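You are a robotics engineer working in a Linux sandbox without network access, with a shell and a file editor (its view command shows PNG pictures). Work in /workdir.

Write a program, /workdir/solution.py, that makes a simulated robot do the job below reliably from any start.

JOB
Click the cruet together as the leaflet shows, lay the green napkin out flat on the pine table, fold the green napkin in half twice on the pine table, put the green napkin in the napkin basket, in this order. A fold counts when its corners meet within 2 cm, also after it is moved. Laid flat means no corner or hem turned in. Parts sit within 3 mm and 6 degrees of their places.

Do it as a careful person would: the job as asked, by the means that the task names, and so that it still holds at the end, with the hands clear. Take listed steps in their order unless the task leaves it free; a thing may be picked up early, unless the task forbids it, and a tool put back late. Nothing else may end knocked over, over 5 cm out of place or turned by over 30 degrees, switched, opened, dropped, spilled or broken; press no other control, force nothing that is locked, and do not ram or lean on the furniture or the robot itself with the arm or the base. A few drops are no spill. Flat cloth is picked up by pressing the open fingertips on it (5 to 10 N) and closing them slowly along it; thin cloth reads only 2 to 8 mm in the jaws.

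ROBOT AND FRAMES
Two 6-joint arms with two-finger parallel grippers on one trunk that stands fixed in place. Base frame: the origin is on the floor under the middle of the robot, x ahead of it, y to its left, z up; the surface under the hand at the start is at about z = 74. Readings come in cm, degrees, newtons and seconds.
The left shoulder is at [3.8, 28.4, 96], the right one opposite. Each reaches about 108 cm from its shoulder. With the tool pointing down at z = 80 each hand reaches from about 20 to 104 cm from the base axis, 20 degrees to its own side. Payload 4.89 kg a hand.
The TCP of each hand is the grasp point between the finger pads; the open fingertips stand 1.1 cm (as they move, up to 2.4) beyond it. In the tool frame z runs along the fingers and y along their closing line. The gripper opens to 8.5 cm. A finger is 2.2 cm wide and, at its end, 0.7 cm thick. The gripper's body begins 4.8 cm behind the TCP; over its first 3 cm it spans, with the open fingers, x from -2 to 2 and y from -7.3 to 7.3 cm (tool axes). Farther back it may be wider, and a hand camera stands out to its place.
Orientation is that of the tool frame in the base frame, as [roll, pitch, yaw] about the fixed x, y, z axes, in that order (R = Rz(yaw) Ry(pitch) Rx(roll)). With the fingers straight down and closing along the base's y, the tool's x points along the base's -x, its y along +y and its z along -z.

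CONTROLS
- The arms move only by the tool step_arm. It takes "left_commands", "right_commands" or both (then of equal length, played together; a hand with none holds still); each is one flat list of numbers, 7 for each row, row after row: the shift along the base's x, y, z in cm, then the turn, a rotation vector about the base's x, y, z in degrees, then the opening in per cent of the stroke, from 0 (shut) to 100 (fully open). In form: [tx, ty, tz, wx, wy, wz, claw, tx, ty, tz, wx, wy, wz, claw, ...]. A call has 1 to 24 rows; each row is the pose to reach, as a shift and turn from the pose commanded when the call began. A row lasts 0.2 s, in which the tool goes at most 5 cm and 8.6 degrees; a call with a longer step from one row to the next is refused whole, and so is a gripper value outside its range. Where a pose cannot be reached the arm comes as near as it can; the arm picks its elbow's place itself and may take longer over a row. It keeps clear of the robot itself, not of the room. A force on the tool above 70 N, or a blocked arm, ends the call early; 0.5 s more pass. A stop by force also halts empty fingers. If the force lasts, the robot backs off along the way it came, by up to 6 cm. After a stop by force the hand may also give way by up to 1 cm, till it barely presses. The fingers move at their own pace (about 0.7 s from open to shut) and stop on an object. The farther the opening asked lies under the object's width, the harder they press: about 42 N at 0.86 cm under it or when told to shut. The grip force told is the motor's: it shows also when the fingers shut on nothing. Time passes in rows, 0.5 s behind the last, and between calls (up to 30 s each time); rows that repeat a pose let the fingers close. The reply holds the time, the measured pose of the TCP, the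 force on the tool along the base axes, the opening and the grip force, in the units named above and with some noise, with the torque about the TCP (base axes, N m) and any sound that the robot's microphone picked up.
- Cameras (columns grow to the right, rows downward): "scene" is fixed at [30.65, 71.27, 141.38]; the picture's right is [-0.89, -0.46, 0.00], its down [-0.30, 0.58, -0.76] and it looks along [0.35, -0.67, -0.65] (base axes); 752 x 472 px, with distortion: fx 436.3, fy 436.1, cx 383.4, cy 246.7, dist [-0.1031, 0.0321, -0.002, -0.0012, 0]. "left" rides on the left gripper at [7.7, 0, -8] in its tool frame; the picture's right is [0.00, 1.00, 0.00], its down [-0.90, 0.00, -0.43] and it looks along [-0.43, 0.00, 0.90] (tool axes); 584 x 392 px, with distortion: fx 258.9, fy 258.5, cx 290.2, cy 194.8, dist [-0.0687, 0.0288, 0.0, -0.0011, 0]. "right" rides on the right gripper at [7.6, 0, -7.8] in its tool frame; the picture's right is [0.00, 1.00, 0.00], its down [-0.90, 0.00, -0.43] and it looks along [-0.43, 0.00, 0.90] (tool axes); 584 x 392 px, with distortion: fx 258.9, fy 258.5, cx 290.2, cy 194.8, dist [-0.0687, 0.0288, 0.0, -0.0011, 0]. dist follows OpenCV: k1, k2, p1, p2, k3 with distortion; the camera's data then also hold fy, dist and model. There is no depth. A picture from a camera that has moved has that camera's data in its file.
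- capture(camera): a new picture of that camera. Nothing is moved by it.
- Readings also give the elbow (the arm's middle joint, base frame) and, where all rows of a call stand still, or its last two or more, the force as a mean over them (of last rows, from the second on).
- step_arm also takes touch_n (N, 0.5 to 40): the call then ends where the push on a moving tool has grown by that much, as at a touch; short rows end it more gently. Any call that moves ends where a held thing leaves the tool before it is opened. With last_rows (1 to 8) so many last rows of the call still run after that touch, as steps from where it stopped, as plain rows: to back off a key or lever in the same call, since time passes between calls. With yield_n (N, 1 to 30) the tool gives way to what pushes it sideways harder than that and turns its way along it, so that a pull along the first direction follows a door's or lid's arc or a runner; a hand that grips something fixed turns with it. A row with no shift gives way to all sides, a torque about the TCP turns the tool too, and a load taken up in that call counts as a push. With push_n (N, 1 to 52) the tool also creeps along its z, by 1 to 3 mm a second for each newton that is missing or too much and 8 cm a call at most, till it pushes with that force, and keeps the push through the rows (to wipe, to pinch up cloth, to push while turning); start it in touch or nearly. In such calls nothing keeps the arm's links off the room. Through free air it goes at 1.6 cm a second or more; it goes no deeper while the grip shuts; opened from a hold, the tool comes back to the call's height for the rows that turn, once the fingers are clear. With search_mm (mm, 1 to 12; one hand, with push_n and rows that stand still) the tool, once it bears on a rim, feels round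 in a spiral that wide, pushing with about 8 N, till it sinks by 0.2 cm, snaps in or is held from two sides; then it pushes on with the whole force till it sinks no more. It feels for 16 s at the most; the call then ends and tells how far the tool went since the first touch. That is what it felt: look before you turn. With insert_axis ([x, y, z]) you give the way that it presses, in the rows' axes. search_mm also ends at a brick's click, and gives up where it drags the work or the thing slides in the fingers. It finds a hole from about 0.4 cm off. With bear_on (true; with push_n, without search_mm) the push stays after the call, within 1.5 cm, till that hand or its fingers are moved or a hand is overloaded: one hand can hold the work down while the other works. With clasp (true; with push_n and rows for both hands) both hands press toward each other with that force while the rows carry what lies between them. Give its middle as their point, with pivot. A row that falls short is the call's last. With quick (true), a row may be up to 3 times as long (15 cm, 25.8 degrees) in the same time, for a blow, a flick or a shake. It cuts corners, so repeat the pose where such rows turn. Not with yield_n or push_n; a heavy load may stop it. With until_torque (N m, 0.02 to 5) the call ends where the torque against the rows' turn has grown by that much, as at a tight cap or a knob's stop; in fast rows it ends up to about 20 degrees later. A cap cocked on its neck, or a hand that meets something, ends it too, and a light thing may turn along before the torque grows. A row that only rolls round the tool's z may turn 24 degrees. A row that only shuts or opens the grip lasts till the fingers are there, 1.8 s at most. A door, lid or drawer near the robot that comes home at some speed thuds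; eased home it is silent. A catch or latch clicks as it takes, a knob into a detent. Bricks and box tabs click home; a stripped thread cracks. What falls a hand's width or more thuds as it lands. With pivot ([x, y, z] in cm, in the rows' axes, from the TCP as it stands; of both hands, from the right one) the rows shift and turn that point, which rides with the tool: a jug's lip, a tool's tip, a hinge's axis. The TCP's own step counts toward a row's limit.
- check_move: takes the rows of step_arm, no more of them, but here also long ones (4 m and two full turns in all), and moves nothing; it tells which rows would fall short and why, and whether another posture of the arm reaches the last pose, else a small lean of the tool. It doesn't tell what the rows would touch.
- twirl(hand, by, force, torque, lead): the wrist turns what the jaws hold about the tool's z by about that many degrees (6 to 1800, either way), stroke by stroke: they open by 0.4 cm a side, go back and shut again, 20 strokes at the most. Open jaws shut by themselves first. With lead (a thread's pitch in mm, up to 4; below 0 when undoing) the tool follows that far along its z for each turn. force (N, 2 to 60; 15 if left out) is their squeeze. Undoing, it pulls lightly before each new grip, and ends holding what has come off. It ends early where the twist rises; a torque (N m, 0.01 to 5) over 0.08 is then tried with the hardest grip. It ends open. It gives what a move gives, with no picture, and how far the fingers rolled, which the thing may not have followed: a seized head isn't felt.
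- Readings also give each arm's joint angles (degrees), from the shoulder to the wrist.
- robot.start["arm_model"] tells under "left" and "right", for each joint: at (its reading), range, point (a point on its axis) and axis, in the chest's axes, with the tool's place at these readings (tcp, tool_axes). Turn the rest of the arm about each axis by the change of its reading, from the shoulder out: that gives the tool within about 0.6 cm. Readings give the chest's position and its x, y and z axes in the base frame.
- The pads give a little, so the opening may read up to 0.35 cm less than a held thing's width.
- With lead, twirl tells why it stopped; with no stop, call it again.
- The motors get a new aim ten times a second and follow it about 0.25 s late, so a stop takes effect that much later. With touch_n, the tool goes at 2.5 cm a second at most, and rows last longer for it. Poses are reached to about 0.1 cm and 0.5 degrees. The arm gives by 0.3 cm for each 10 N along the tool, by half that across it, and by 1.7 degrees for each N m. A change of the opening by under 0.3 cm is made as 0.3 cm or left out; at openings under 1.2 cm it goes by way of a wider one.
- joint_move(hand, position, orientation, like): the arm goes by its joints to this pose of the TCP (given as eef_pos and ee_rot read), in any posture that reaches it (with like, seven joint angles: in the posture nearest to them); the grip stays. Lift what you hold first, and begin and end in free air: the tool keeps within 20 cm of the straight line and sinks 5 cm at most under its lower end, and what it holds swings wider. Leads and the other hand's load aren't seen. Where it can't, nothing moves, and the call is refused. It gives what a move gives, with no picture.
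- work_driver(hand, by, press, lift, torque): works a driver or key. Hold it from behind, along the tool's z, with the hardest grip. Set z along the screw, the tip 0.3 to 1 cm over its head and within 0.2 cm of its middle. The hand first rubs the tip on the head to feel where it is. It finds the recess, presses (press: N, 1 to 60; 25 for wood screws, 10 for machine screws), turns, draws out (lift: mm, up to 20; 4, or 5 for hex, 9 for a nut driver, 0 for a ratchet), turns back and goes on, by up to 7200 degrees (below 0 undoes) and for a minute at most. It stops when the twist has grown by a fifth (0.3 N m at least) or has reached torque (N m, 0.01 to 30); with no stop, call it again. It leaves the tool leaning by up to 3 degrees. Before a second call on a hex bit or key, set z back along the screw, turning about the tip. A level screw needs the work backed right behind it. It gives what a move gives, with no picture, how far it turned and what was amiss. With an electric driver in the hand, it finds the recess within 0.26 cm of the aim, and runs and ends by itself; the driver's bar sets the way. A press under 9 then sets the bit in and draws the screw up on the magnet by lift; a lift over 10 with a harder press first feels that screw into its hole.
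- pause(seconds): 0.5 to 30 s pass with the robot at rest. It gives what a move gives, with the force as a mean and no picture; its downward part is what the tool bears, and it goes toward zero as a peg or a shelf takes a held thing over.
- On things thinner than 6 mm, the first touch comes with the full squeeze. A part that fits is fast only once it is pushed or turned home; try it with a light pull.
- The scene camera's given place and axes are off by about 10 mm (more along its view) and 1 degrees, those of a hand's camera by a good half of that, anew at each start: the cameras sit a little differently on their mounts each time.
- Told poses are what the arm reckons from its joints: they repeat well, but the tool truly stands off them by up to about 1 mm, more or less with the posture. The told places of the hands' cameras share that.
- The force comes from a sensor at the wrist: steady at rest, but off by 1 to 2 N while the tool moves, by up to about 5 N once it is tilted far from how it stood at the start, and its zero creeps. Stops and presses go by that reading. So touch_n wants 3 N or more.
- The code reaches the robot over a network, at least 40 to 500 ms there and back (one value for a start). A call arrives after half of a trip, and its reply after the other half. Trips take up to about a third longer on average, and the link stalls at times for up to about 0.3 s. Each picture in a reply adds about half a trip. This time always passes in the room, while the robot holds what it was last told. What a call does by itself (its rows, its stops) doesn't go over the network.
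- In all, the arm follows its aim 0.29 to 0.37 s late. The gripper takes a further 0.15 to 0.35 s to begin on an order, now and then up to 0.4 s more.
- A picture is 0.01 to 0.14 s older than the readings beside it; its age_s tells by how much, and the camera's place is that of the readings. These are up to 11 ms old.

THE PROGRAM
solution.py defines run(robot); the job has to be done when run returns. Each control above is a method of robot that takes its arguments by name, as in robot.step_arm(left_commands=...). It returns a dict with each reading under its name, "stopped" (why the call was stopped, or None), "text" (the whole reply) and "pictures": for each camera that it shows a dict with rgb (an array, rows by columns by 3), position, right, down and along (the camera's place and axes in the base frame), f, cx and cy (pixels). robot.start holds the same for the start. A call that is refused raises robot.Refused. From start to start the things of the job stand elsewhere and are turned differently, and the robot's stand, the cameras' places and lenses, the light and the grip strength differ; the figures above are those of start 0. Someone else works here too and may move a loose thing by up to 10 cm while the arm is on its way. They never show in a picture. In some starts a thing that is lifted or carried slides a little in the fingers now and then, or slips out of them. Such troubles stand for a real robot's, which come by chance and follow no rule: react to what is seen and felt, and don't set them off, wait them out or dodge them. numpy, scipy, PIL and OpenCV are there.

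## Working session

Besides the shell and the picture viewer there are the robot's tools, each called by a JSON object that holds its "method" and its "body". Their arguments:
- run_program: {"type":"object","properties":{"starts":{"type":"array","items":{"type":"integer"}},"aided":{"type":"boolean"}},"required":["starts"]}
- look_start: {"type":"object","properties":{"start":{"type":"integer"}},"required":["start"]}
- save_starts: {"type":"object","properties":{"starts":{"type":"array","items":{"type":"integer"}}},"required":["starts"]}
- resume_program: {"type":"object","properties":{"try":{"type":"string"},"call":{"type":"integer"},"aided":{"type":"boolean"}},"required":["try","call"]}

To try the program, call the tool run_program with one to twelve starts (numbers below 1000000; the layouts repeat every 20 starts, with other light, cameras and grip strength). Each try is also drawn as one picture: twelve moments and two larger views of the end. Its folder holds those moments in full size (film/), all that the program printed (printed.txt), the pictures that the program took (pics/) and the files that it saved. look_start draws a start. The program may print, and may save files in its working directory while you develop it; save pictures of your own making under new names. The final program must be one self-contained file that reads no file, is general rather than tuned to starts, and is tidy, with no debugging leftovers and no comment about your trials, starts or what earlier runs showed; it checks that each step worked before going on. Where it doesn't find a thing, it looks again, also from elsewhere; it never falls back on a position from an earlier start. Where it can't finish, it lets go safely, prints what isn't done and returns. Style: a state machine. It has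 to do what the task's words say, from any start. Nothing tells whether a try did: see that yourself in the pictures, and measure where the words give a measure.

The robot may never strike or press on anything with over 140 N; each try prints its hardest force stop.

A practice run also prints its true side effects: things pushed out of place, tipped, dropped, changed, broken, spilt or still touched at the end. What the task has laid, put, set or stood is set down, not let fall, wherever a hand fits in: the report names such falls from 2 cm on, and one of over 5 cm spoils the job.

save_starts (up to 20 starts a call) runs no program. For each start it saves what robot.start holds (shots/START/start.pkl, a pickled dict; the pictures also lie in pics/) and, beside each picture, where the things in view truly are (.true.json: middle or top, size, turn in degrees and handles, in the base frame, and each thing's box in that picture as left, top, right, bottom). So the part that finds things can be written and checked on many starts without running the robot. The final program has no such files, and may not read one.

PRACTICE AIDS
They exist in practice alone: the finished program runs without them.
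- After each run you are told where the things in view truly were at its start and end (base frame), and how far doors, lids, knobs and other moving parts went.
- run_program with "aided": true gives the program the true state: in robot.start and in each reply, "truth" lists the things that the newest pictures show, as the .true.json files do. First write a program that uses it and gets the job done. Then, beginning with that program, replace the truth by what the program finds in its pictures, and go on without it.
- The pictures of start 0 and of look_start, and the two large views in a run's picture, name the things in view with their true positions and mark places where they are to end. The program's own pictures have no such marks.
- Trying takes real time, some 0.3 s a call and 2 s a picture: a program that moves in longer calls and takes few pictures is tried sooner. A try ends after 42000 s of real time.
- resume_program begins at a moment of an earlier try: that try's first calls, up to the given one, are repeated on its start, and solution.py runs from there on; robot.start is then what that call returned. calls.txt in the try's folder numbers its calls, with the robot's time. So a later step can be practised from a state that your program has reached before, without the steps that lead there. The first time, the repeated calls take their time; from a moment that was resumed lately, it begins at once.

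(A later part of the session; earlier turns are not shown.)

```bash
cd /workdir && ls && wc -l src/* 2>/dev/null; ls tools; ls runs
```

```text
pics
runs
shots
solution.py
src
start0
tools
v
   59 src/00_head.py
  221 src/10_rig.py
  161 src/20_view.py
  202 src/30_scene.py
  231 src/40_cruet.py
   21 src/50_cloth_vision.py
  111 src/60_cloth.py
  127 src/90_main.py
  121 src/dev_base.py
   35 src/x0.py
   28 src/x1.py
   79 src/x10.py
  113 src/x11.py
   15 src/x12.py
   33 src/x2.py
   60 src/x3.py
   23 src/x4.py
   25 src/x5.py
   25 src/x6.py
   59 src/x7.py
   20 src/x8.py
   44 src/x9.py
   25 src/xb.py
   18 src/xr.py
 1856 total
build.py
cam.py
dev.py
ev.sh
mock.py
mont.py
prep.py
t10.py
t3.py
t4.py
t5.py
t6.py
t7.py
t8.py
t9.py
t_cal.py
t_cal2.py
top.py
zoom.py
002_start0
003_start0
004_start0
004_start17
004_start3
005_start12
005_start13
005_start14
005_start15
005_start17
005_start3
005_start5
005_start6
006_start0
006_start12
006_start13
006_start14
006_start15
006_start3
006_start5
006_start6
007_start15
008_start0
008_start12
008_start13
008_start14
008_start15
008_start3
008_start5
008_start6
009_start0
009_start10
009_start8
009_start9
010_start0
010_start10
010_start15
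010_start3
010_start8
010_start9
011_start0
011_start15
011_start3
011_start8
012_start21
012_start22
012_start24
012_start25
012_start26
012_start27
012_start3
012_start38
013_start0
013_start23
014_start0
014_start14
014_start15
014_start3
014_start4
014_start5
014_start8
014_start9
015_start0
015_start14
015_start15
015_start3
015_start4
015_start5
015_start8
015_start9
016_start0
016_start14
016_start15
016_start3
016_start4
016_start5
016_start8
016_start9
```

```bash
cd /workdir && cat src/00_head.py src/10_rig.py
```

```text
"""Click the cruet together, lay the napkin flat, fold it twice and put it in the basket.

Lengths are in cm, angles in degrees and forces in N, all in the robot's base frame.
"""
from collections import Counter, namedtuple
from itertools import combinations, permutations, product

import cv2
import numpy as np
from scipy import ndimage
from scipy.optimize import least_squares
from scipy.spatial import cKDTree
from scipy.spatial.transform import Rotation

LOG = open('log.txt', 'w')  # DEV
def log(*a): print(*[np.round(x, 2).tolist() if isinstance(x, (np.ndarray, float)) else x for x in a], file=LOG, flush=True)  # DEV
TRUTH = {}  # DEV

TABLE = 74.0
HANDS = ('left', 'right')
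SIDE = {'left': 1, 'right': -1}
WIDE = 8.5
UP = np.array([0.0, 0.0, 1.0])


class Trouble(Exception):
    """A step cannot be finished."""


def unit(v):
    v = np.asarray(v, float)
    return v / max(np.linalg.norm(v), 1e-9)


def norm(v):
    return float(np.linalg.norm(v))


def heading(degrees):
    return np.array([np.cos(np.radians(degrees)), np.sin(np.radians(degrees))])


def bearing(v):
    return float(np.degrees(np.arctan2(v[1], v[0])))


def across(v):
    """The plane vector v, turned a quarter to the left."""
    return np.array([-v[1], v[0]])


def at(xy, z):
    return np.array([xy[0], xy[1], z], float)


def wrap(degrees, period=360):
    return (degrees + period / 2) % period - period / 2


# ---------------------------------------------------------------- arms

Pose = namedtuple('Pose', 'pos rot opening', defaults=(None, None, None))


def down(yaw=0.0, pitch=0.0, lean=(0.0, 0.0)):
    """Fingers down. At yaw 0 they close along y with the camera toward the robot. A positive
    pitch swings them toward the camera's side; lean swings them toward the base's x and y."""
    turn = Rotation.from_rotvec([lean[1], -lean[0], 0], degrees=True)
    return (turn * Rotation.from_euler('yz', [pitch, yaw], degrees=True)).as_matrix() @ np.diag([-1.0, 1, -1])


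def yaw_of(rot):
    return wrap(bearing(rot[:2, 1]) - 90)


def yaw_closing(direction, near=0.0):
    """The yaw nearest to `near` at which the fingers close along the direction."""
    return near + wrap(bearing(direction) - 90 - near, 180)


def tip(opening):
    """How far the fingertips stand beyond the TCP; they swing on an arc as they close."""
    return float(np.sqrt(5.715 ** 2 - (opening / 2 - 0.6) ** 2) - 3.3)


def reach_margin(hand, pos, rot):
    """How much the arm has to spare before it is stretched out."""
    wrist = pos - 24.2 * rot[:, 2] - [6.0, 42.0 * SIDE[hand], 96.0]
    radial = np.sqrt(max(wrist[0] ** 2 + wrist[1] ** 2 - 12.7 ** 2, 1.0))
    outward = heading(bearing(wrist) + SIDE[hand] * np.degrees(np.arctan2(12.7, radial)))
    link = unit([-rot[2, 2], rot[:2, 2] @ outward])
    return 81.6 - norm(np.array([radial, wrist[2]]) - 10.0 * link)


def within_reach(hand, pose):
    """The pose, drawn toward the shoulder as far as the arm needs."""
    pos = np.array(pose.pos, float)
    while reach_margin(hand, pos, pose.rot) < 1.5:
        pos += unit([6.0, 42.0 * SIDE[hand], 96.0] - pos) * [1, 1, 0]
    return pose._replace(pos=pos)


def clearance(pos, yaw, opening, posts):
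    """The least gap between a hand that points down and upright posts, given as (place, radius, top)."""
    half = opening / 2
    blocks = ((-1.1, 1.1, half + 0.8, -tip(opening)), (-1.4, 1.4, half + 2.2, 0.3),
              (-2.0, 2.0, max(half + 3.2, 6.3), 3.8), (-4.5, 4.5, 4.5, 6.5), (2.0, 10.5, 3.5, 5.0))
    if not posts:
        return np.inf
    places, radius, top = (np.array(column, float) for column in zip(*posts))
    x, y = ((places - pos[:2]) @ down(yaw)[:2, :2]).T
    return min(np.maximum(np.hypot(np.clip(x, back, front) - x, np.maximum(np.abs(y) - side, 0)) - radius,
                          pos[2] + low - top).min() for back, front, side, low in blocks)


def hand_gap(left, right):
    """The least gap between the two hands at these poses; each hand is taken as a cluster of balls."""
    clusters = []
    for pos, rot, opening in (left, right):
        half = opening / 2
        jaw = np.array([(0, half + 0.4, 1.0, 1.2), (0, half + 1.2, -1.5, 1.5),
                        (0, max(4.4, half + 1.2), -4.5, 2.0), (0, max(4.4, half + 1.2), -7.5, 2.0)])
        body = [(0, 0, -9, 4.2), (0, 0, -14, 4.4), (0, 0, -19, 4.5), (0, 0, -24, 5.5), (8.3, 0, -9.3, 2.8), (5, 0, -11, 2)]
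        balls = np.vstack([jaw, jaw * [1, -1, 1, 1], body])
        clusters.append((pos + balls[:, :3] @ rot.T, balls[:, 3]))
    (a, radii_a), (b, radii_b) = clusters
    return float((np.linalg.norm(a[:, None] - b, axis=-1) - radii_a[:, None] - radii_b).min())


class Rig:
    """Both arms, moved along absolute poses."""

    ROW = 0.2
    TRAVEL = TABLE + 18
    GIVE = 0.02

    def __init__(self, robot):
        self.robot = robot
        self.reply = robot.start
        if 'left_eef_pos' not in self.reply: self.reply = robot.pause(seconds=0.5)  # DEV
        self.aim = {h: Pose(*self.measured(h), 0.0 if self.grip(h) > 5 else self.width(h)) for h in HANDS}
        self.unsure = set()
        self.heard = ''
        self.mount = {h: np.zeros(6) for h in HANDS}
        self.wood = {h: np.zeros(3) for h in HANDS}
        self.note(robot.start)  # DEV

    def note(self, o):  # DEV
        t = o.get('truth') or []  # DEV
        TRUTH.update({x['name']: x for x in (t['things'] if isinstance(t, dict) else t)})  # DEV

    def measured(self, hand):
        rot = Rotation.from_euler('xyz', self.reply[hand + '_ee_rot'], degrees=True).as_matrix()
        return np.array(self.reply[hand + '_eef_pos']), rot

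    def pos(self, hand):
        return self.measured(hand)[0]

    def force(self, hand):
        return np.array(self.reply[hand + '_ft_force'])

    def width(self, hand):
        return self.reply[hand + '_gripper_width']

    def grip(self, hand):
        return self.reply[hand + '_grasp_force']

    def move(self, paths, speed=20.0, hold=0, jaw_speed=None, **options):
        """Lead the hands together through their lists of poses; a field left out stays as it is.
        Returns None, or why the move ended early."""
        rows = self._rows(paths, speed, jaw_speed)
        rows = rows or [{h: self.aim[h] for h in paths}]
        rows += [rows[-1]] * hold
        self.heard = ''
        gaps = [hand_gap(*(row.get(h, self.aim[h]) for h in HANDS)) for row in [self.aim] + rows]
        if min(gaps) < min(0, gaps[0] - 0.1):
            log('TOO CLOSE', min(gaps), [p.pos for p in rows[-1].values()])  # DEV
            return 'the hands would meet'
        for first in range(0, len(rows), 24):
            reason = self._play(rows[first:first + 24], options)
            if reason:
                return reason
        return None

    def go(self, hand, pos=None, rot=None, opening=None, **options):
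        return self.move({hand: [Pose(pos, rot, opening)]}, **options)

    def shift(self, hands, step, opening=None, **options):
        hands = [hands] if isinstance(hands, str) else hands
        return self.move({h: [Pose(self.aim[h].pos + step, None, opening)] for h in hands}, **options)

    def go_exactly(self, hand, pos, rot=None, opening=None, speed=15.0):
        """Move through free air and take out what error is left."""
        reason = self.go(hand, pos, rot, opening, speed=speed, hold=2)
        if not reason and norm(self.pos(hand) - pos) > 0.025:
            self.aim[hand] = self.aim[hand]._replace(pos=self.pos(hand))
            reason = self.go(hand, pos, hold=1)
        return reason

    def travel(self, goals, above=TRAVEL, **options):
        """Bring hands to their poses by way of a safe height, turning the wrist through its middle."""
        paths = {}
        for hand, goal in goals.items():
            now = self.aim[hand]
            rot = now.rot if goal.rot is None else goal.rot
            far = norm((goal.pos - now.pos)[:2]) > 2 or Rotation.from_matrix(rot @ now.rot.T).magnitude() > 0.1
            first, last = (at(pos, max(pos[2], above * far)) for pos in (now.pos, goal.pos))
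            half = Rotation.from_matrix([now.rot, rot]).mean().as_matrix()
            if abs(yaw_of(rot) - yaw_of(now.rot)) > 150:
                half = down((yaw_of(rot) + yaw_of(now.rot)) / 2)
            way = Pose(first, now.rot), Pose((first + last) / 2, half, goal.opening), Pose(last, rot)
            paths[hand] = [within_reach(hand, pose) if far else pose for pose in way] + [Pose(goal.pos)]
        return self.move(paths, speed=24.0, **{'hold': 1, **options})

    def park(self, *hands):
        self.travel({h: Pose(np.array([48.0, 52.0 * SIDE[h], 106.0]), down(), WIDE) for h in hands})

    def view(self, hand, target, distance, yaw=0.0, pitch=25.5):
        """A picture of the target with the hand open and empty."""
        pose = within_reach(hand, camera_pose(target, distance, yaw, pitch))
        self.travel({hand: pose._replace(opening=WIDE)})
        return self.look(hand)

    def look(self, camera):
        reply = self.robot.capture(camera=camera)
        self.note(reply)  # DEV
        log('   pic', self.robot._n, camera)  # DEV
        return View(reply['pictures'][camera], self.mount[camera], self.wood[camera], self.width(camera),
                    holding=self.grip(camera) > 3)

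    def _rows(self, paths, speed, jaw_speed):
        rows, last = [], {h: self.aim[h] for h in paths}
        for poses in zip(*paths.values()):
            goal = {h: Pose(*(old if new is None else new for old, new in zip(last[h], pose)))
                    for h, pose in zip(paths, poses)}
            step = {h: np.asarray(goal[h].pos, float) - last[h].pos for h in paths}
            turn = {h: Rotation.from_matrix(goal[h].rot @ last[h].rot.T).as_rotvec(degrees=True) for h in paths}
            jaws = {h: goal[h].opening - last[h].opening for h in paths}
            count = max(max(norm(step[h]) / (speed * self.ROW), norm(turn[h]) / 8.0,
                            abs(jaws[h]) / (jaw_speed * self.ROW) if jaw_speed else 0.0) for h in paths)
            count = int(np.ceil(max(count, max(abs(change) for change in jaws.values()) > 0) - 1e-6))
            for share in np.arange(1, count + 1) / count:
                rows.append({h: Pose(last[h].pos + share * step[h],
                                     Rotation.from_rotvec(share * turn[h], degrees=True).as_matrix() @ last[h].rot,
                                     last[h].opening + jaws[h] * (share if jaw_speed else 1.0)) for h in paths})
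            last = goal
        return rows

    def _play(self, rows, options):
        commands = {}
        for hand in rows[0]:
            flat, base = [], self.aim[hand]
            for pos, rot, opening in (row[hand] for row in rows):
                turn = Rotation.from_matrix(rot @ base.rot.T).as_rotvec(degrees=True)
                flat += [*(pos - base.pos), *turn, np.clip(100 * opening / WIDE, 0, 100)]
            commands[hand + '_commands'] = [float(x) for x in flat]
        self.reply = self.robot.step_arm(**commands, **options)
        reason = self.reply['stopped']
        self.heard += ' '.join(line for line in self.reply['text'].split('\n') if line.startswith('heard'))
        for hand, goal in rows[-1].items():
            pos, rot = self.measured(hand)
            force = self.force(hand)
            loaded = norm(force) > 3
            yielded = pos - self.GIVE * force * loaded
            turned = np.degrees(Rotation.from_matrix(rot @ goal.rot.T).magnitude()) > 3
            short = norm(yielded - goal.pos) > 1.2 or turned
            if self.reply['stopped'] or short or 'push_n' in options:
                goal = Pose(yielded, rot if turned else goal.rot, goal.opening)
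                self.unsure.add(hand)
                if short and not reason and 'push_n' not in options:
                    reason = 'fell short'
            elif hand in self.unsure and not loaded:
                goal = goal._replace(pos=pos)
                self.unsure.discard(hand)
            self.aim[hand] = goal
        o = self.reply; extra = [l[:160] for l in o['text'].split('\n') if not l.startswith(('left', 'right', 'chest', 'time', 'stopped', 'stops so'))]  # DEV
        log(f"#{self.robot._n} t={o['time']}", *[f"{h[0]} {o[h+'_eef_pos']} F{o[h+'_ft_force']} w{o[h+'_gripper_width']} g{o[h+'_grasp_force']}" for h in rows[0]], ' '.join(options), (reason or '')[:75], extra or '')  # DEV
        return reason
```

```bash
cd /workdir && cat src/50_cloth_vision.py src/60_cloth.py src/xb.py src/xr.py src/x12.py src/x11.py
```

```text
# ---------------------------------------------------------------- seeing the napkin

def greenness(tone):
    return tone[..., 1] - 0.15 - np.maximum(tone[..., 0], tone[..., 2] - 0.48)


def disc(radius):
    return cv2.getStructuringElement(cv2.MORPH_ELLIPSE, (2 * int(round(radius)) + 1,) * 2)


def largest(mask):
    labels, count = ndimage.label(mask)
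    return labels == 1 + np.argmax(np.bincount(labels.ravel())[1:]) if count else mask > 0


def green_patch(views, sheet):
    """The cells that the napkin roughly covers."""
    green = blur(greenness(mean_tone(views, sheet.points(TABLE + 0.5))), 0.8) > 0.08
    return largest(cv2.morphologyEx(green.astype(np.uint8), cv2.MORPH_CLOSE, disc(1.5 / sheet.step)))


# ---------------------------------------------------------------- handling the napkin

SIZE = 30.0

# still: the way from the point to the finger that stays where it is while the other one closes, or zero.
Pinch = namedtuple('Pinch', 'point yaw still', defaults=(np.zeros(2),))


def tips_at(point, rot, opening=None, width=0.0):
    """The pose that brings the fingertips to a point."""
    return Pose(np.asarray(point, float) - tip(width) * rot[:, 2], rot, opening)


def reaching(hand, point, yaw, lean=(0.0, 0.0), opening=None, level=False):
    """The pose with the fingertips at a point, leaning away from the shoulder as far as the arm needs.
    With level, it leans only so that both fingertips stay equally high."""
    outward = unit(point[:2] - [6.0, 42.0 * SIDE[hand]])
    if level:
        outward = heading(yaw) * np.sign(heading(yaw) @ outward)
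    poses = [tips_at(point, down(yaw, lean=lean + extra * outward), opening, opening or 0.0) for extra in range(0, 41, 2)]
    return next((pose for pose in poses if reach_margin(hand, pose.pos, pose.rot) > 1.5), poses[-1])


def pinch_poses(pinches, height, opening):
    return {h: reaching(h, at(p.point, height), p.yaw, opening=opening, level=True) for h, p in pinches.items()}


class Hands:
    """Pinches cloth and carries it by the line between the two hands."""

    SPAN = 4.5

    def __init__(self, rig):
        self.rig = rig

    def holds(self, hand):
        return 0.025 < self.rig.width(hand) < 1.6 and self.rig.grip(hand) > 10

    def tips(self, hand):
        pos, rot, opening = self.rig.aim[hand]
        return pos + tip(opening) * rot[:, 2]

    def come_down(self, pinches, opening, floor=TABLE):
        """Bring the fingertips to just over their points, the hands closing in from both sides."""
        rig = self.rig
        if max(norm(self.tips(h)[:2] - p.point) for h, p in pinches.items()) > 6:
            apart = {h: p._replace(point=p.point + 7 * unit(p.point - np.mean([q.point for q in pinches.values()], 0)))
                     for h, p in pinches.items()}
            rig.travel({h: within_reach(h, tips_at(at(p.point, floor + 10), down(p.yaw), opening)) for h, p in apart.items()},
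                       above=floor + 12, hold=0)
        high, low = (pinch_poses(pinches, floor + z, opening) for z in (6, 0.7))
        return rig.move({h: [high[h], high[h], low[h]] for h in pinches}, speed=14, hold=1)

    def pinch(self, pinches, span=SPAN, force=7, floor=TABLE):
        """Press the open fingertips on the cloth and close them along it. Returns the hands that hold it."""
        rig = self.rig
        if self.come_down(pinches, span, floor):
            return []
        rig.move({h: [Pose()] for h in pinches}, hold=2, push_n=force)
        rig.move({h: [Pose(rig.aim[h].pos + at(p.still * (span - 0.55) / 2, 0), None, 0.55)] for h, p in pinches.items()},
                 jaw_speed=3.6, push_n=force)
        rig.move({h: [Pose(opening=0.0)] for h in pinches}, hold=1)
        rig.move({h: [Pose(rig.pos(h) + 0.8 * UP)] for h in pinches}, speed=5, hold=2)
        return [h for h in pinches if self.holds(h)]

    def set_down(self, hands, force):
        rig = self.rig
        rig.move({h: [reaching(h, at(self.tips(h), TABLE + 0.4), yaw_of(rig.aim[h].rot), level=True)] for h in hands}, speed=6)
        if force:
            rig.move({h: [Pose()] for h in hands}, hold=1, push_n=force)

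    def rise(self, hands, height=8):
        rig = self.rig
        rig.move({h: [Pose(rig.pos(h) - height * rig.aim[h].rot[:, 2])] for h in hands}, speed=12)

    def unpinch(self, stills, span=SPAN, force=4):
        """Set the fingertips down and open them along the cloth, which draws the pinched ridge flat."""
        rig = self.rig
        self.set_down(stills, force)
        rig.move({h: [Pose(rig.aim[h].pos - at(still * span / 2, 0), None, span)] for h, still in stills.items()},
                 jaw_speed=3.6, hold=2, **({'push_n': force} if force else {}))
        self.rise(stills)

    def take_line(self):
        left, right = self.tips('left'), self.tips('right')
        self.centre, self.angle, self.half = (left + right)[:2] / 2, bearing(left - right), norm((left - right)[:2]) / 2
        self.turns = {h: yaw_of(self.rig.aim[h].rot) - self.angle for h in HANDS}
        self.height = left[2] - TABLE

    def lead(self, stations, lean=(0, 0), **options):
        """Move the held line through stations: its middle, its height over the table and its bearing."""
        paths = {h: [] for h in HANDS}
        for centre, height, angle in stations:
            count = 1 + int(abs(angle - self.angle) / 20)
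            for share in np.arange(1, count + 1) / count:
                now = [old + share * (np.asarray(new) - old) for old, new in
                       ((self.centre, centre), (self.height, height), (self.angle, angle))]
                for h in HANDS:
                    point = at(now[0] + SIDE[h] * self.half * heading(now[2]), TABLE + now[1])
                    paths[h].append(reaching(h, point, now[2] + self.turns[h], lean))
            self.centre, self.height, self.angle = np.asarray(centre, float), height, angle
        return self.rig.move(paths, **options)

    def stretch(self, length):
        """Draw the held line just taut."""
        self.half = length / 2
        self.lead([(self.centre, self.height, self.angle)], speed=1.5, touch_n=2.5)
        pull = (self.rig.force('right') - self.rig.force('left'))[:2] @ heading(self.angle) / 2
        self.half = norm(self.tips('left') - self.tips('right')) / 2 - 0.1 - 0.05 * max(pull, 0)
LAY={(87.5, -20.5, -4): 0, (87.5, -35.5, 134): 1, (82.5, -30.5, -163): 2, (77.5, -20.5, 118): 3, (72.5, -30.5, 33): 4, (77.5, -20.5, 92): 5, (82.5, -25.5, -32): 6, (72.5, -30.5, 107): 7, (92.5, -35.5, -114): 8, (77.5, -35.5, -48): 9, (72.5, -35.5, 63): 10, (72.5, -30.5, -113): 11, (82.5, -25.5, 72): 12, (82.5, -25.5, 90): 13, (77.5, -20.5, -20): 14, (77.5, -25.5, -65): 15, (92.5, -30.5, 60): 16, (82.5, -20.5, -87): 17, (82.5, -15.5, 7): 18, (92.5, -25.5, 46): 19}
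def setup(robot):
    import pickle
    job=Job(robot); T=TRUTH; st=job.survey(); lay=LAY[(*T['pine table']['top'][:2],round(T['cruet stand']['yaw']))]
    while st.__name__!='fetch_part': st=st()
    pickle.dump((job.rig.mount,job.rig.wood),open('cal.pkl','wb'))
    n=Hands(job.rig); n.edge=job.edge; n.basket=job.basket; n.middle=job.basket.centre[1]-32; n.o=np.array([n.edge,n.middle]); job.rig.park('right')
    return job,job.rig,n,lay
def corners(): return np.array(TRUTH['green napkin']['own_corners'])
def report(n,tag):
    t=TRUTH['green napkin']; c=corners()-[n.edge,n.middle,74]
    log('NAP',tag,c.round(1),'top',round(t.get('top_z',0)-74,1),'open',t.get('lies_open'),{k:v for k,v in t.items() if k not in('name','own_corners','centre','size','yaw','tilt','foot_top_z','box','corners','top_z','lies_open')})
def scene(n,tag=None):
    n.rig.note(n.rig.robot.capture(camera='scene')); log('   pic',n.rig.robot._n,'scene')
    if tag: report(n,tag)
def see(n,tag,c=None):
    r=n.rig; c=n.o+[20,0] if c is None else c
    r.travel({h:within_reach(h,camera_pose(at(c+[2,12*SIDE[h]],74),42,0,5))._replace(opening=WIDE) for h in HANDS}); r.look('left'); r.look('right')
    report(n,tag); return corners()[:,:2]
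def guarded(f):
    def run(robot):
        try: f(robot)
        except Exception as e:
            import traceback; log(traceback.format_exc()); print('ERR',repr(e)[:200])
    return run
X=np.array([1.,0]); Y=np.array([0,1.]); Z2=np.zeros(2)
def again(robot,edge=36.5,basket=(51.7,32.5)):
    r=Rig(robot); n=Hands(r); n.edge=edge; n.basket=BASKET._replace(centre=np.array(basket),yaw=0); n.middle=basket[1]-32; n.o=np.array([edge,n.middle]); return r,n
def fit(c):
    w=np.ones(4); sg=np.sign(across(c[1]-c[0])@(c[2]-c[1])); q=np.array([heading(sg*90*i)*21.2 for i in range(4)]); z=c@[1,1j]; q=q@[1,1j]
    for _ in range(20):
        zm,qm=w@z/w.sum(),w@q/w.sum(); R=(w*(z-zm)*np.conj(q-qm)).sum(); R/=abs(R); f=zm+R*(q-qm); e=abs(f-z); w=1/(.3+e)**2
    return np.column_stack([f.real,f.imag]),e
def grab(n,ps,span,force=7):
    todo=dict(ps)
    for t in range(3):
        ok=n.pinch(todo,span=span+.5*t,force=force); log('PINCH',t,span,{h:n.rig.width(h) for h in todo})
        todo={h:p for h,p in todo.items() if h not in ok}
        if not todo:
            if len(ps)==2: n.take_line()
            return True
        n.rig.move({h:[Pose(opening=span)] for h in todo}); n.rise(todo,4)
    n.unpinch({h:Z2 for h in ps},force=0); return False
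@guarded
def run(robot):
    r,n=again(robot); o=n.o; scene(n,'flat'); f,e=fit(corners()[:,:2]); log(f-o,e)
    mids=sorted([(f[i]+f[i-1])/2 for i in range(4)],key=lambda p:p[1]); b,a=mids[0],mids[-1]; u=unit(a-b); an=bearing(u)
    if not grab(n,{'left':Pinch(a-1.6*u,an-180),'right':Pinch(b+1.6*u,an)},4.5): return
    n.lead([(n.centre,17,n.angle),(o-3*X,17,90)],speed=10,hold=2); scene(n,'lifted')
    n.lead([(o-3*X,2,90),(o+3*X,1.5,90),(o+24*X,1,90)],speed=10); scene(n,'put')
    r.move({h:[Pose(opening=1.6)] for h in HANDS},hold=2); n.rise(HANDS,6)
    c=see(n,'fold1'); r.park('left')
    for side,sp,fo in ((-1,4.5,7),(1,6.5,12)):
        c=corners()[:,:2]; c=c[np.argsort(side*c[:,1])[2:]]; k=np.array([c[:,0].max()+2,c[:,1].mean()-side*(sp/2+1.5)]); h='left' if side>0 else 'right'
        if grab(n,{h:Pinch(k,0)},sp,fo):
            r.shift(h,5*UP,speed=8,hold=1); scene(n,'lifted test'); n.unpinch({h:Z2},span=sp+1); scene(n,'put test')
        r.park(h)
    see(n,'end')
X=np.array([1.,0]); Y=np.array([0,1.]); Z2=np.zeros(2)
def flips(ps,span):
    hs=list(ps); best=None
    for f in product((0,180,-180),repeat=len(hs)):
        q={h:ps[h]._replace(yaw=ps[h].yaw+d) for h,d in zip(hs,f)}
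        if max(abs(p.yaw) for p in q.values())>140: continue
        g=hand_gap(*pinch_poses(q,74,span).values()) if len(hs)==2 else 9
        sc=min(g,3)*50-sum(abs(p.yaw) for p in q.values())
        if best is None or sc>best[0]: best=(sc,q,g)
    return best[1]
def grab(n,ps,span,force=7):
    todo=dict(ps)
    for t in range(3):
        ok=n.pinch(todo,span=span+.5*t,force=force); log('PINCH',t,span,{h:n.rig.width(h) for h in todo})
        todo={h:p for h,p in todo.items() if h not in ok}
        if not todo:
            if len(ps)==2: n.take_line()
            return True
        n.rig.move({h:[Pose(opening=span)] for h in todo}); n.rise(todo,4)
    n.unpinch({h:Z2 for h in ps},force=0); return False
def lay(n,way,rel,span,slack=1.0):
    o=n.o; n.half=min(n.half,max(n.half-slack,6.8)); r=n.rig
    t0=dict(n.turns)
    n.lead([(n.centre,3,n.angle),(n.centre,20,n.angle)],speed=18)
    n.turns={h:t if abs(t+90)<100 else t for h,t in n.turns.items()}
    n.lead([(o+(8 if way>0 else 20)*X,32,90)],speed=18,hold=2)
    n.stretch(29); log('half',n.half,[r.width(h) for h in HANDS]); scene(n,'hang')
    if way>0: n.lead([(o+4*X,30,90),(o+14*X,16,90),(o+28*X,3,90),(o+35*X,1,90)],speed=12)
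    else:
        n.lead([(o+41*X,31,90)],lean=(20,0),hold=3)
        n.lead([(o+38*X,27,90)],lean=(15,0),speed=12)
        n.lead([(o+26*X,12,90),(o+14*X,3,90),(o+5*X,1,90)],speed=12)
    if rel=='slide':
        n.set_down(HANDS,10)
        for h in HANDS:
            p=r.aim[h].pos
            r.go(h,p+at(SIDE[h]*Y,0),opening=2.0,hold=2,push_n=3); r.go(h,r.aim[h].pos+at(6*SIDE[h]*Y,0),speed=5,push_n=3)
            if h=='left':
                r.move({h:[Pose(r.pos(h)+2.5*UP),Pose(at(p,r.pos(h)[2]+2.5),None,0.0),Pose(at(p,r.pos(h)[2]+.7))]},speed=10,hold=1); r.go(h,hold=1,push_n=10)
        n.rise(HANDS)
    else: n.unpinch({h:-SIDE[h]*Y for h in HANDS},span=span,force=4 if rel=='press' else 0)
def fit(c):
    m=np.median(c,0)*0+c.mean(0); w=np.ones(4)
    sg=np.sign(across(c[1]-c[0])@(c[2]-c[1])); q=np.array([heading(sg*90*i)*21.2 for i in range(4)]); z=c@[1,1j]; q=q@[1,1j]
    for _ in range(20):
        zm,qm=w@z/w.sum(),w@q/w.sum(); R=(w*(z-zm)*np.conj(q-qm)).sum(); R/=abs(R); f=zm+R*(q-qm); e=abs(f-z); w=1/(.3+e)**2
    return np.column_stack([f.real,f.imag]),e
def iron(n,corner,mid,force):
    r=n.rig; d=unit(corner-mid); h='left' if d[1]>0 else 'right'; g='right' if h=='left' else 'left'; yaw=yaw_closing(d)
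    ps=flips({h:Pinch(corner-8*d,yaw),g:Pinch(corner-27*d,yaw)},0); ps={k:ps[k] for k in HANDS}
    if n.come_down(ps,0.0): return
    r.go(g,hold=1,push_n=12); r.go(h,hold=1,push_n=force); r.go(h,r.aim[h].pos+at(9.5*d,0),speed=5,push_n=force); n.rise(HANDS)
def fold(n,a,b,d,L,span,lean,force=7,need=0):
    yaw=yaw_closing(d); ps=flips({'left':Pinch(a,yaw),'right':Pinch(b,yaw)},span)
    if not grab(n,ps,span,force): return False
    c,an=n.centre,n.angle
    n.lead([(c,L+1,an)],speed=10); n.lead([(c-8*d,L+1,an)],speed=10,hold=3); scene(n,'lifted')
    put(n,c-8*d,d,L,lean); return True
def put(n,c,d,L,lean,z=0):
    an=n.angle
    n.lead([(c+5*d,z+.8*L,an)],speed=10); n.lead([(c+(L+2)*d,z+1.5,an),(c+(L+3)*d,z+1,an)],lean=-lean*d,speed=10,hold=1); scene(n,'put')
    n.rig.move({h:[Pose(opening=1.6)] for h in HANDS},hold=2); n.rise(HANDS,6)
@guarded
def run(robot):
    job,r,n,L=setup(robot); var={3:0,5:1,9:2,14:3,15:4,0:5,4:6,8:7}[L]
    rel=('slide','press','slide','open','slide','press','slide','open')[var]; span=(4.5,4.5,4.5,4.5,3.6,5.5,5.5,3.6)[var]; anch=(1,1,0,0,1,1,0,0)[var]
    c=see(n,'start'); c4=c[3]
    if var in (3,6):
        r.park('right')
        if not grab(n,{'left':Pinch(c4+[2.6,-2.0],-37+90-90)},4.5): return
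        yaw=-37; r.move({'left':[reaching('left',at(p,74+z),yaw) for p,z in ((c4+[8,-3],12),(n.o+[16,4],44),(n.o+[34,4],42))]},hold=4); scene(n,'hang')
        r.move({'left':[reaching('left',at(p,74+z),yaw) for p,z in ((n.o+[30,4],32),(n.o+[14,4],8),(n.o+[3,4],1))]},speed=12); n.unpinch({'left':Z2},force=0)
    else:
        B,yb=(((11.5,-12.5),66),((15,-13.3),85))[var%2]
        if not grab(n,flips({'left':Pinch(c4+[1.9,-2.9],13),'right':Pinch(c4+B,yb)},4.5),4.5): return

        lay(n,-1,'open',4.5,1.5)
    lays=irons=0
    while True:
        c=see(n,f'lay{lays}.{irons}'); m=c.mean(0); f,e=fit(c); z=corners()[:,2]-74; op=TRUTH['green napkin']['lies_open']; log('ERR',e)
        bad=(e>.8)|(z>.45)
        if op>.985 and not bad.any(): break
        if op>.88 and e.max()<5 and bad.any() and irons<2:
            irons+=1
            for i in np.where(bad)[0]: log('IRON',i); iron(n,f[i],f.mean(0),(3,2,5,3)[var%4])
            continue
        if lays>=3 or (op>.95 and lays>=2): break
        lays+=1; irons=0; best=None
        for i in range(4):
            a,b=c[i],c[(i+1)%4]; out=unit(across(b-a)); out=out if out@((a+b)/2-m)>0 else -out
            sc=min(norm(b-a),29.5)+1.*out[0]
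            if best is None or sc>best[0]: best=(sc,a,b,out)
        _,a,b,out=best; way=1 if out[0]>-.5 else -1
        if (a-b)@across(out)*way<0: a,b=b,a
        u=unit(a-b); turn=wrap(bearing(out)-(0 if way>0 else 180)); log('HEM',a-n.o,b-n.o,way,turn); k=span/2+.9
        if not grab(n,{'left':Pinch(a-k*u-1.3*out,turn,-u*anch),'right':Pinch(b+k*u-1.3*out,turn,u*anch)},span): return
        lay(n,way,rel,span)
    if op<.85: return
    mids=[(f[i]+f[i-1])/2 for i in range(4)]; mids.sort(key=lambda p:p[0]); a,b=mids[0],mids[-1]; u=unit(b-a)
    lean=(0,-15,0,20)[var%4]
    if not fold(n,a+1.6*u,b-1.6*u,across(u),15,(4.5,3.6)[var//4],lean): return
    c=see(n,'fold1'); c=c[np.argsort(c[:,0])]; near,far=c[:2].mean(0),c[2:].mean(0); u=unit(far-near); v=across(u)
    log('GAP1',norm(c[0]-c[1]),norm(c[2]-c[3])); mid=(near+far)/2; top=(c@v).max()-mid@v
    sp,fo=((4.5,7),(6.5,7),(4.5,15),(6.5,15),(8,10),(5.5,25),(5.5,4),(5.5,10))[var]
    if not fold(n,mid+14*v,mid+(top+1.6)*v,u,15,sp,0,fo): return
    c=see(n,'fold2'); g=max(norm(p-q) for p in c for q in c); log('GAP2',g)
    if g>8: return
    k=c.mean(0)
    if not grab(n,flips({'left':Pinch(k+11*u+14*v,yaw_closing(u)),'right':Pinch(k+11*u+2.2*v,yaw_closing(u))},sp),sp,fo): return
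    bc=n.basket.centre
    n.lead([(n.centre-5*u,9,n.angle),(n.centre-12*u,21,n.angle),(bc-9*X,21,90)],speed=12,hold=3); scene(n,'over')
    n.lead([(bc-8*X,16,90)],speed=8,hold=2); put(n,bc-10*X,X,13,0,.5)
    c=see(n,'basket',bc); log('GAP3',max(norm(p-q) for p in c for q in c),c-bc)
```

{"method": "resume_program", "body": {"try": "015_start3", "call": 160, "aided": true}}

```text
start 3: the program ran to its end; ended at 424 s after 54 calls; force stops 0; side effects: none; picture: runs/017_start3/film.png
truly, at the start (base frame, cm): cruet stand middle [53.6, -14.8, 75.5], turned 118.0 degrees; cruet salt pot middle [53.5, -38.4, 76.9], turned -83.0 degrees; cruet pepper pot middle [52.7, -31.6, 76.9], turned -83.0 degrees; pick holder middle [60.9, -37.4, 77.1], turned -83.0 degrees; cruet handle middle [60.1, -30.7, 80.4], turned -83.0 degrees; white cruet top middle [45.2, -32.5, 75.1], turned -83.0 degrees; black cruet top middle [46.0, -39.3, 75.1], turned -83.0 degrees; green napkin middle [52.0, 8.2, 75.6], its own corners [[62.2, 11.2, 75.0], [58.3, 0.2, 74.1], [56.8, 0.4, 77.2], [37.0, 13.9, 74.1]], 38% lying open; pine table top [77.5, -20.5, 74.0], turned -90.0 degrees; linen basket top [51.7, 32.5, 74.5], turned -90.0 degrees; cruet tray middle [53.1, -35.0, 75.7], turned -83.0 degrees; napkin basket middle [51.7, 32.5, 76.0], turned -90.0 degrees
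truly, at the end (base frame, cm): cruet stand middle [55.1, -53.6, 75.5], turned 114.0 degrees; cruet salt pot middle [53.5, -38.4, 76.9], turned -83.0 degrees; cruet pepper pot middle [52.7, -31.6, 76.9], turned -83.0 degrees; pick holder middle [60.9, -37.4, 77.1], turned -83.0 degrees; cruet handle middle [60.1, -30.7, 80.4], turned -83.0 degrees; white cruet top middle [45.2, -32.5, 75.1], turned -83.0 degrees; black cruet top middle [46.0, -39.3, 75.1], turned -83.0 degrees; green napkin middle [52.0, 0.5, 74.6], its own corners [[45.1, -10.9, 74.1], [45.1, 10.5, 74.1], [46.2, 7.6, 74.1], [45.6, -11.5, 74.1]], 38% lying open; pine table top [77.5, -20.5, 74.0], turned -90.0 degrees; linen basket top [51.7, 32.5, 74.5], turned -90.0 degrees; napkin basket middle [51.7, 32.5, 76.0], turned -90.0 degrees; cruet tray middle [53.1, -35.0, 75.7], turned -83.0 degrees
```

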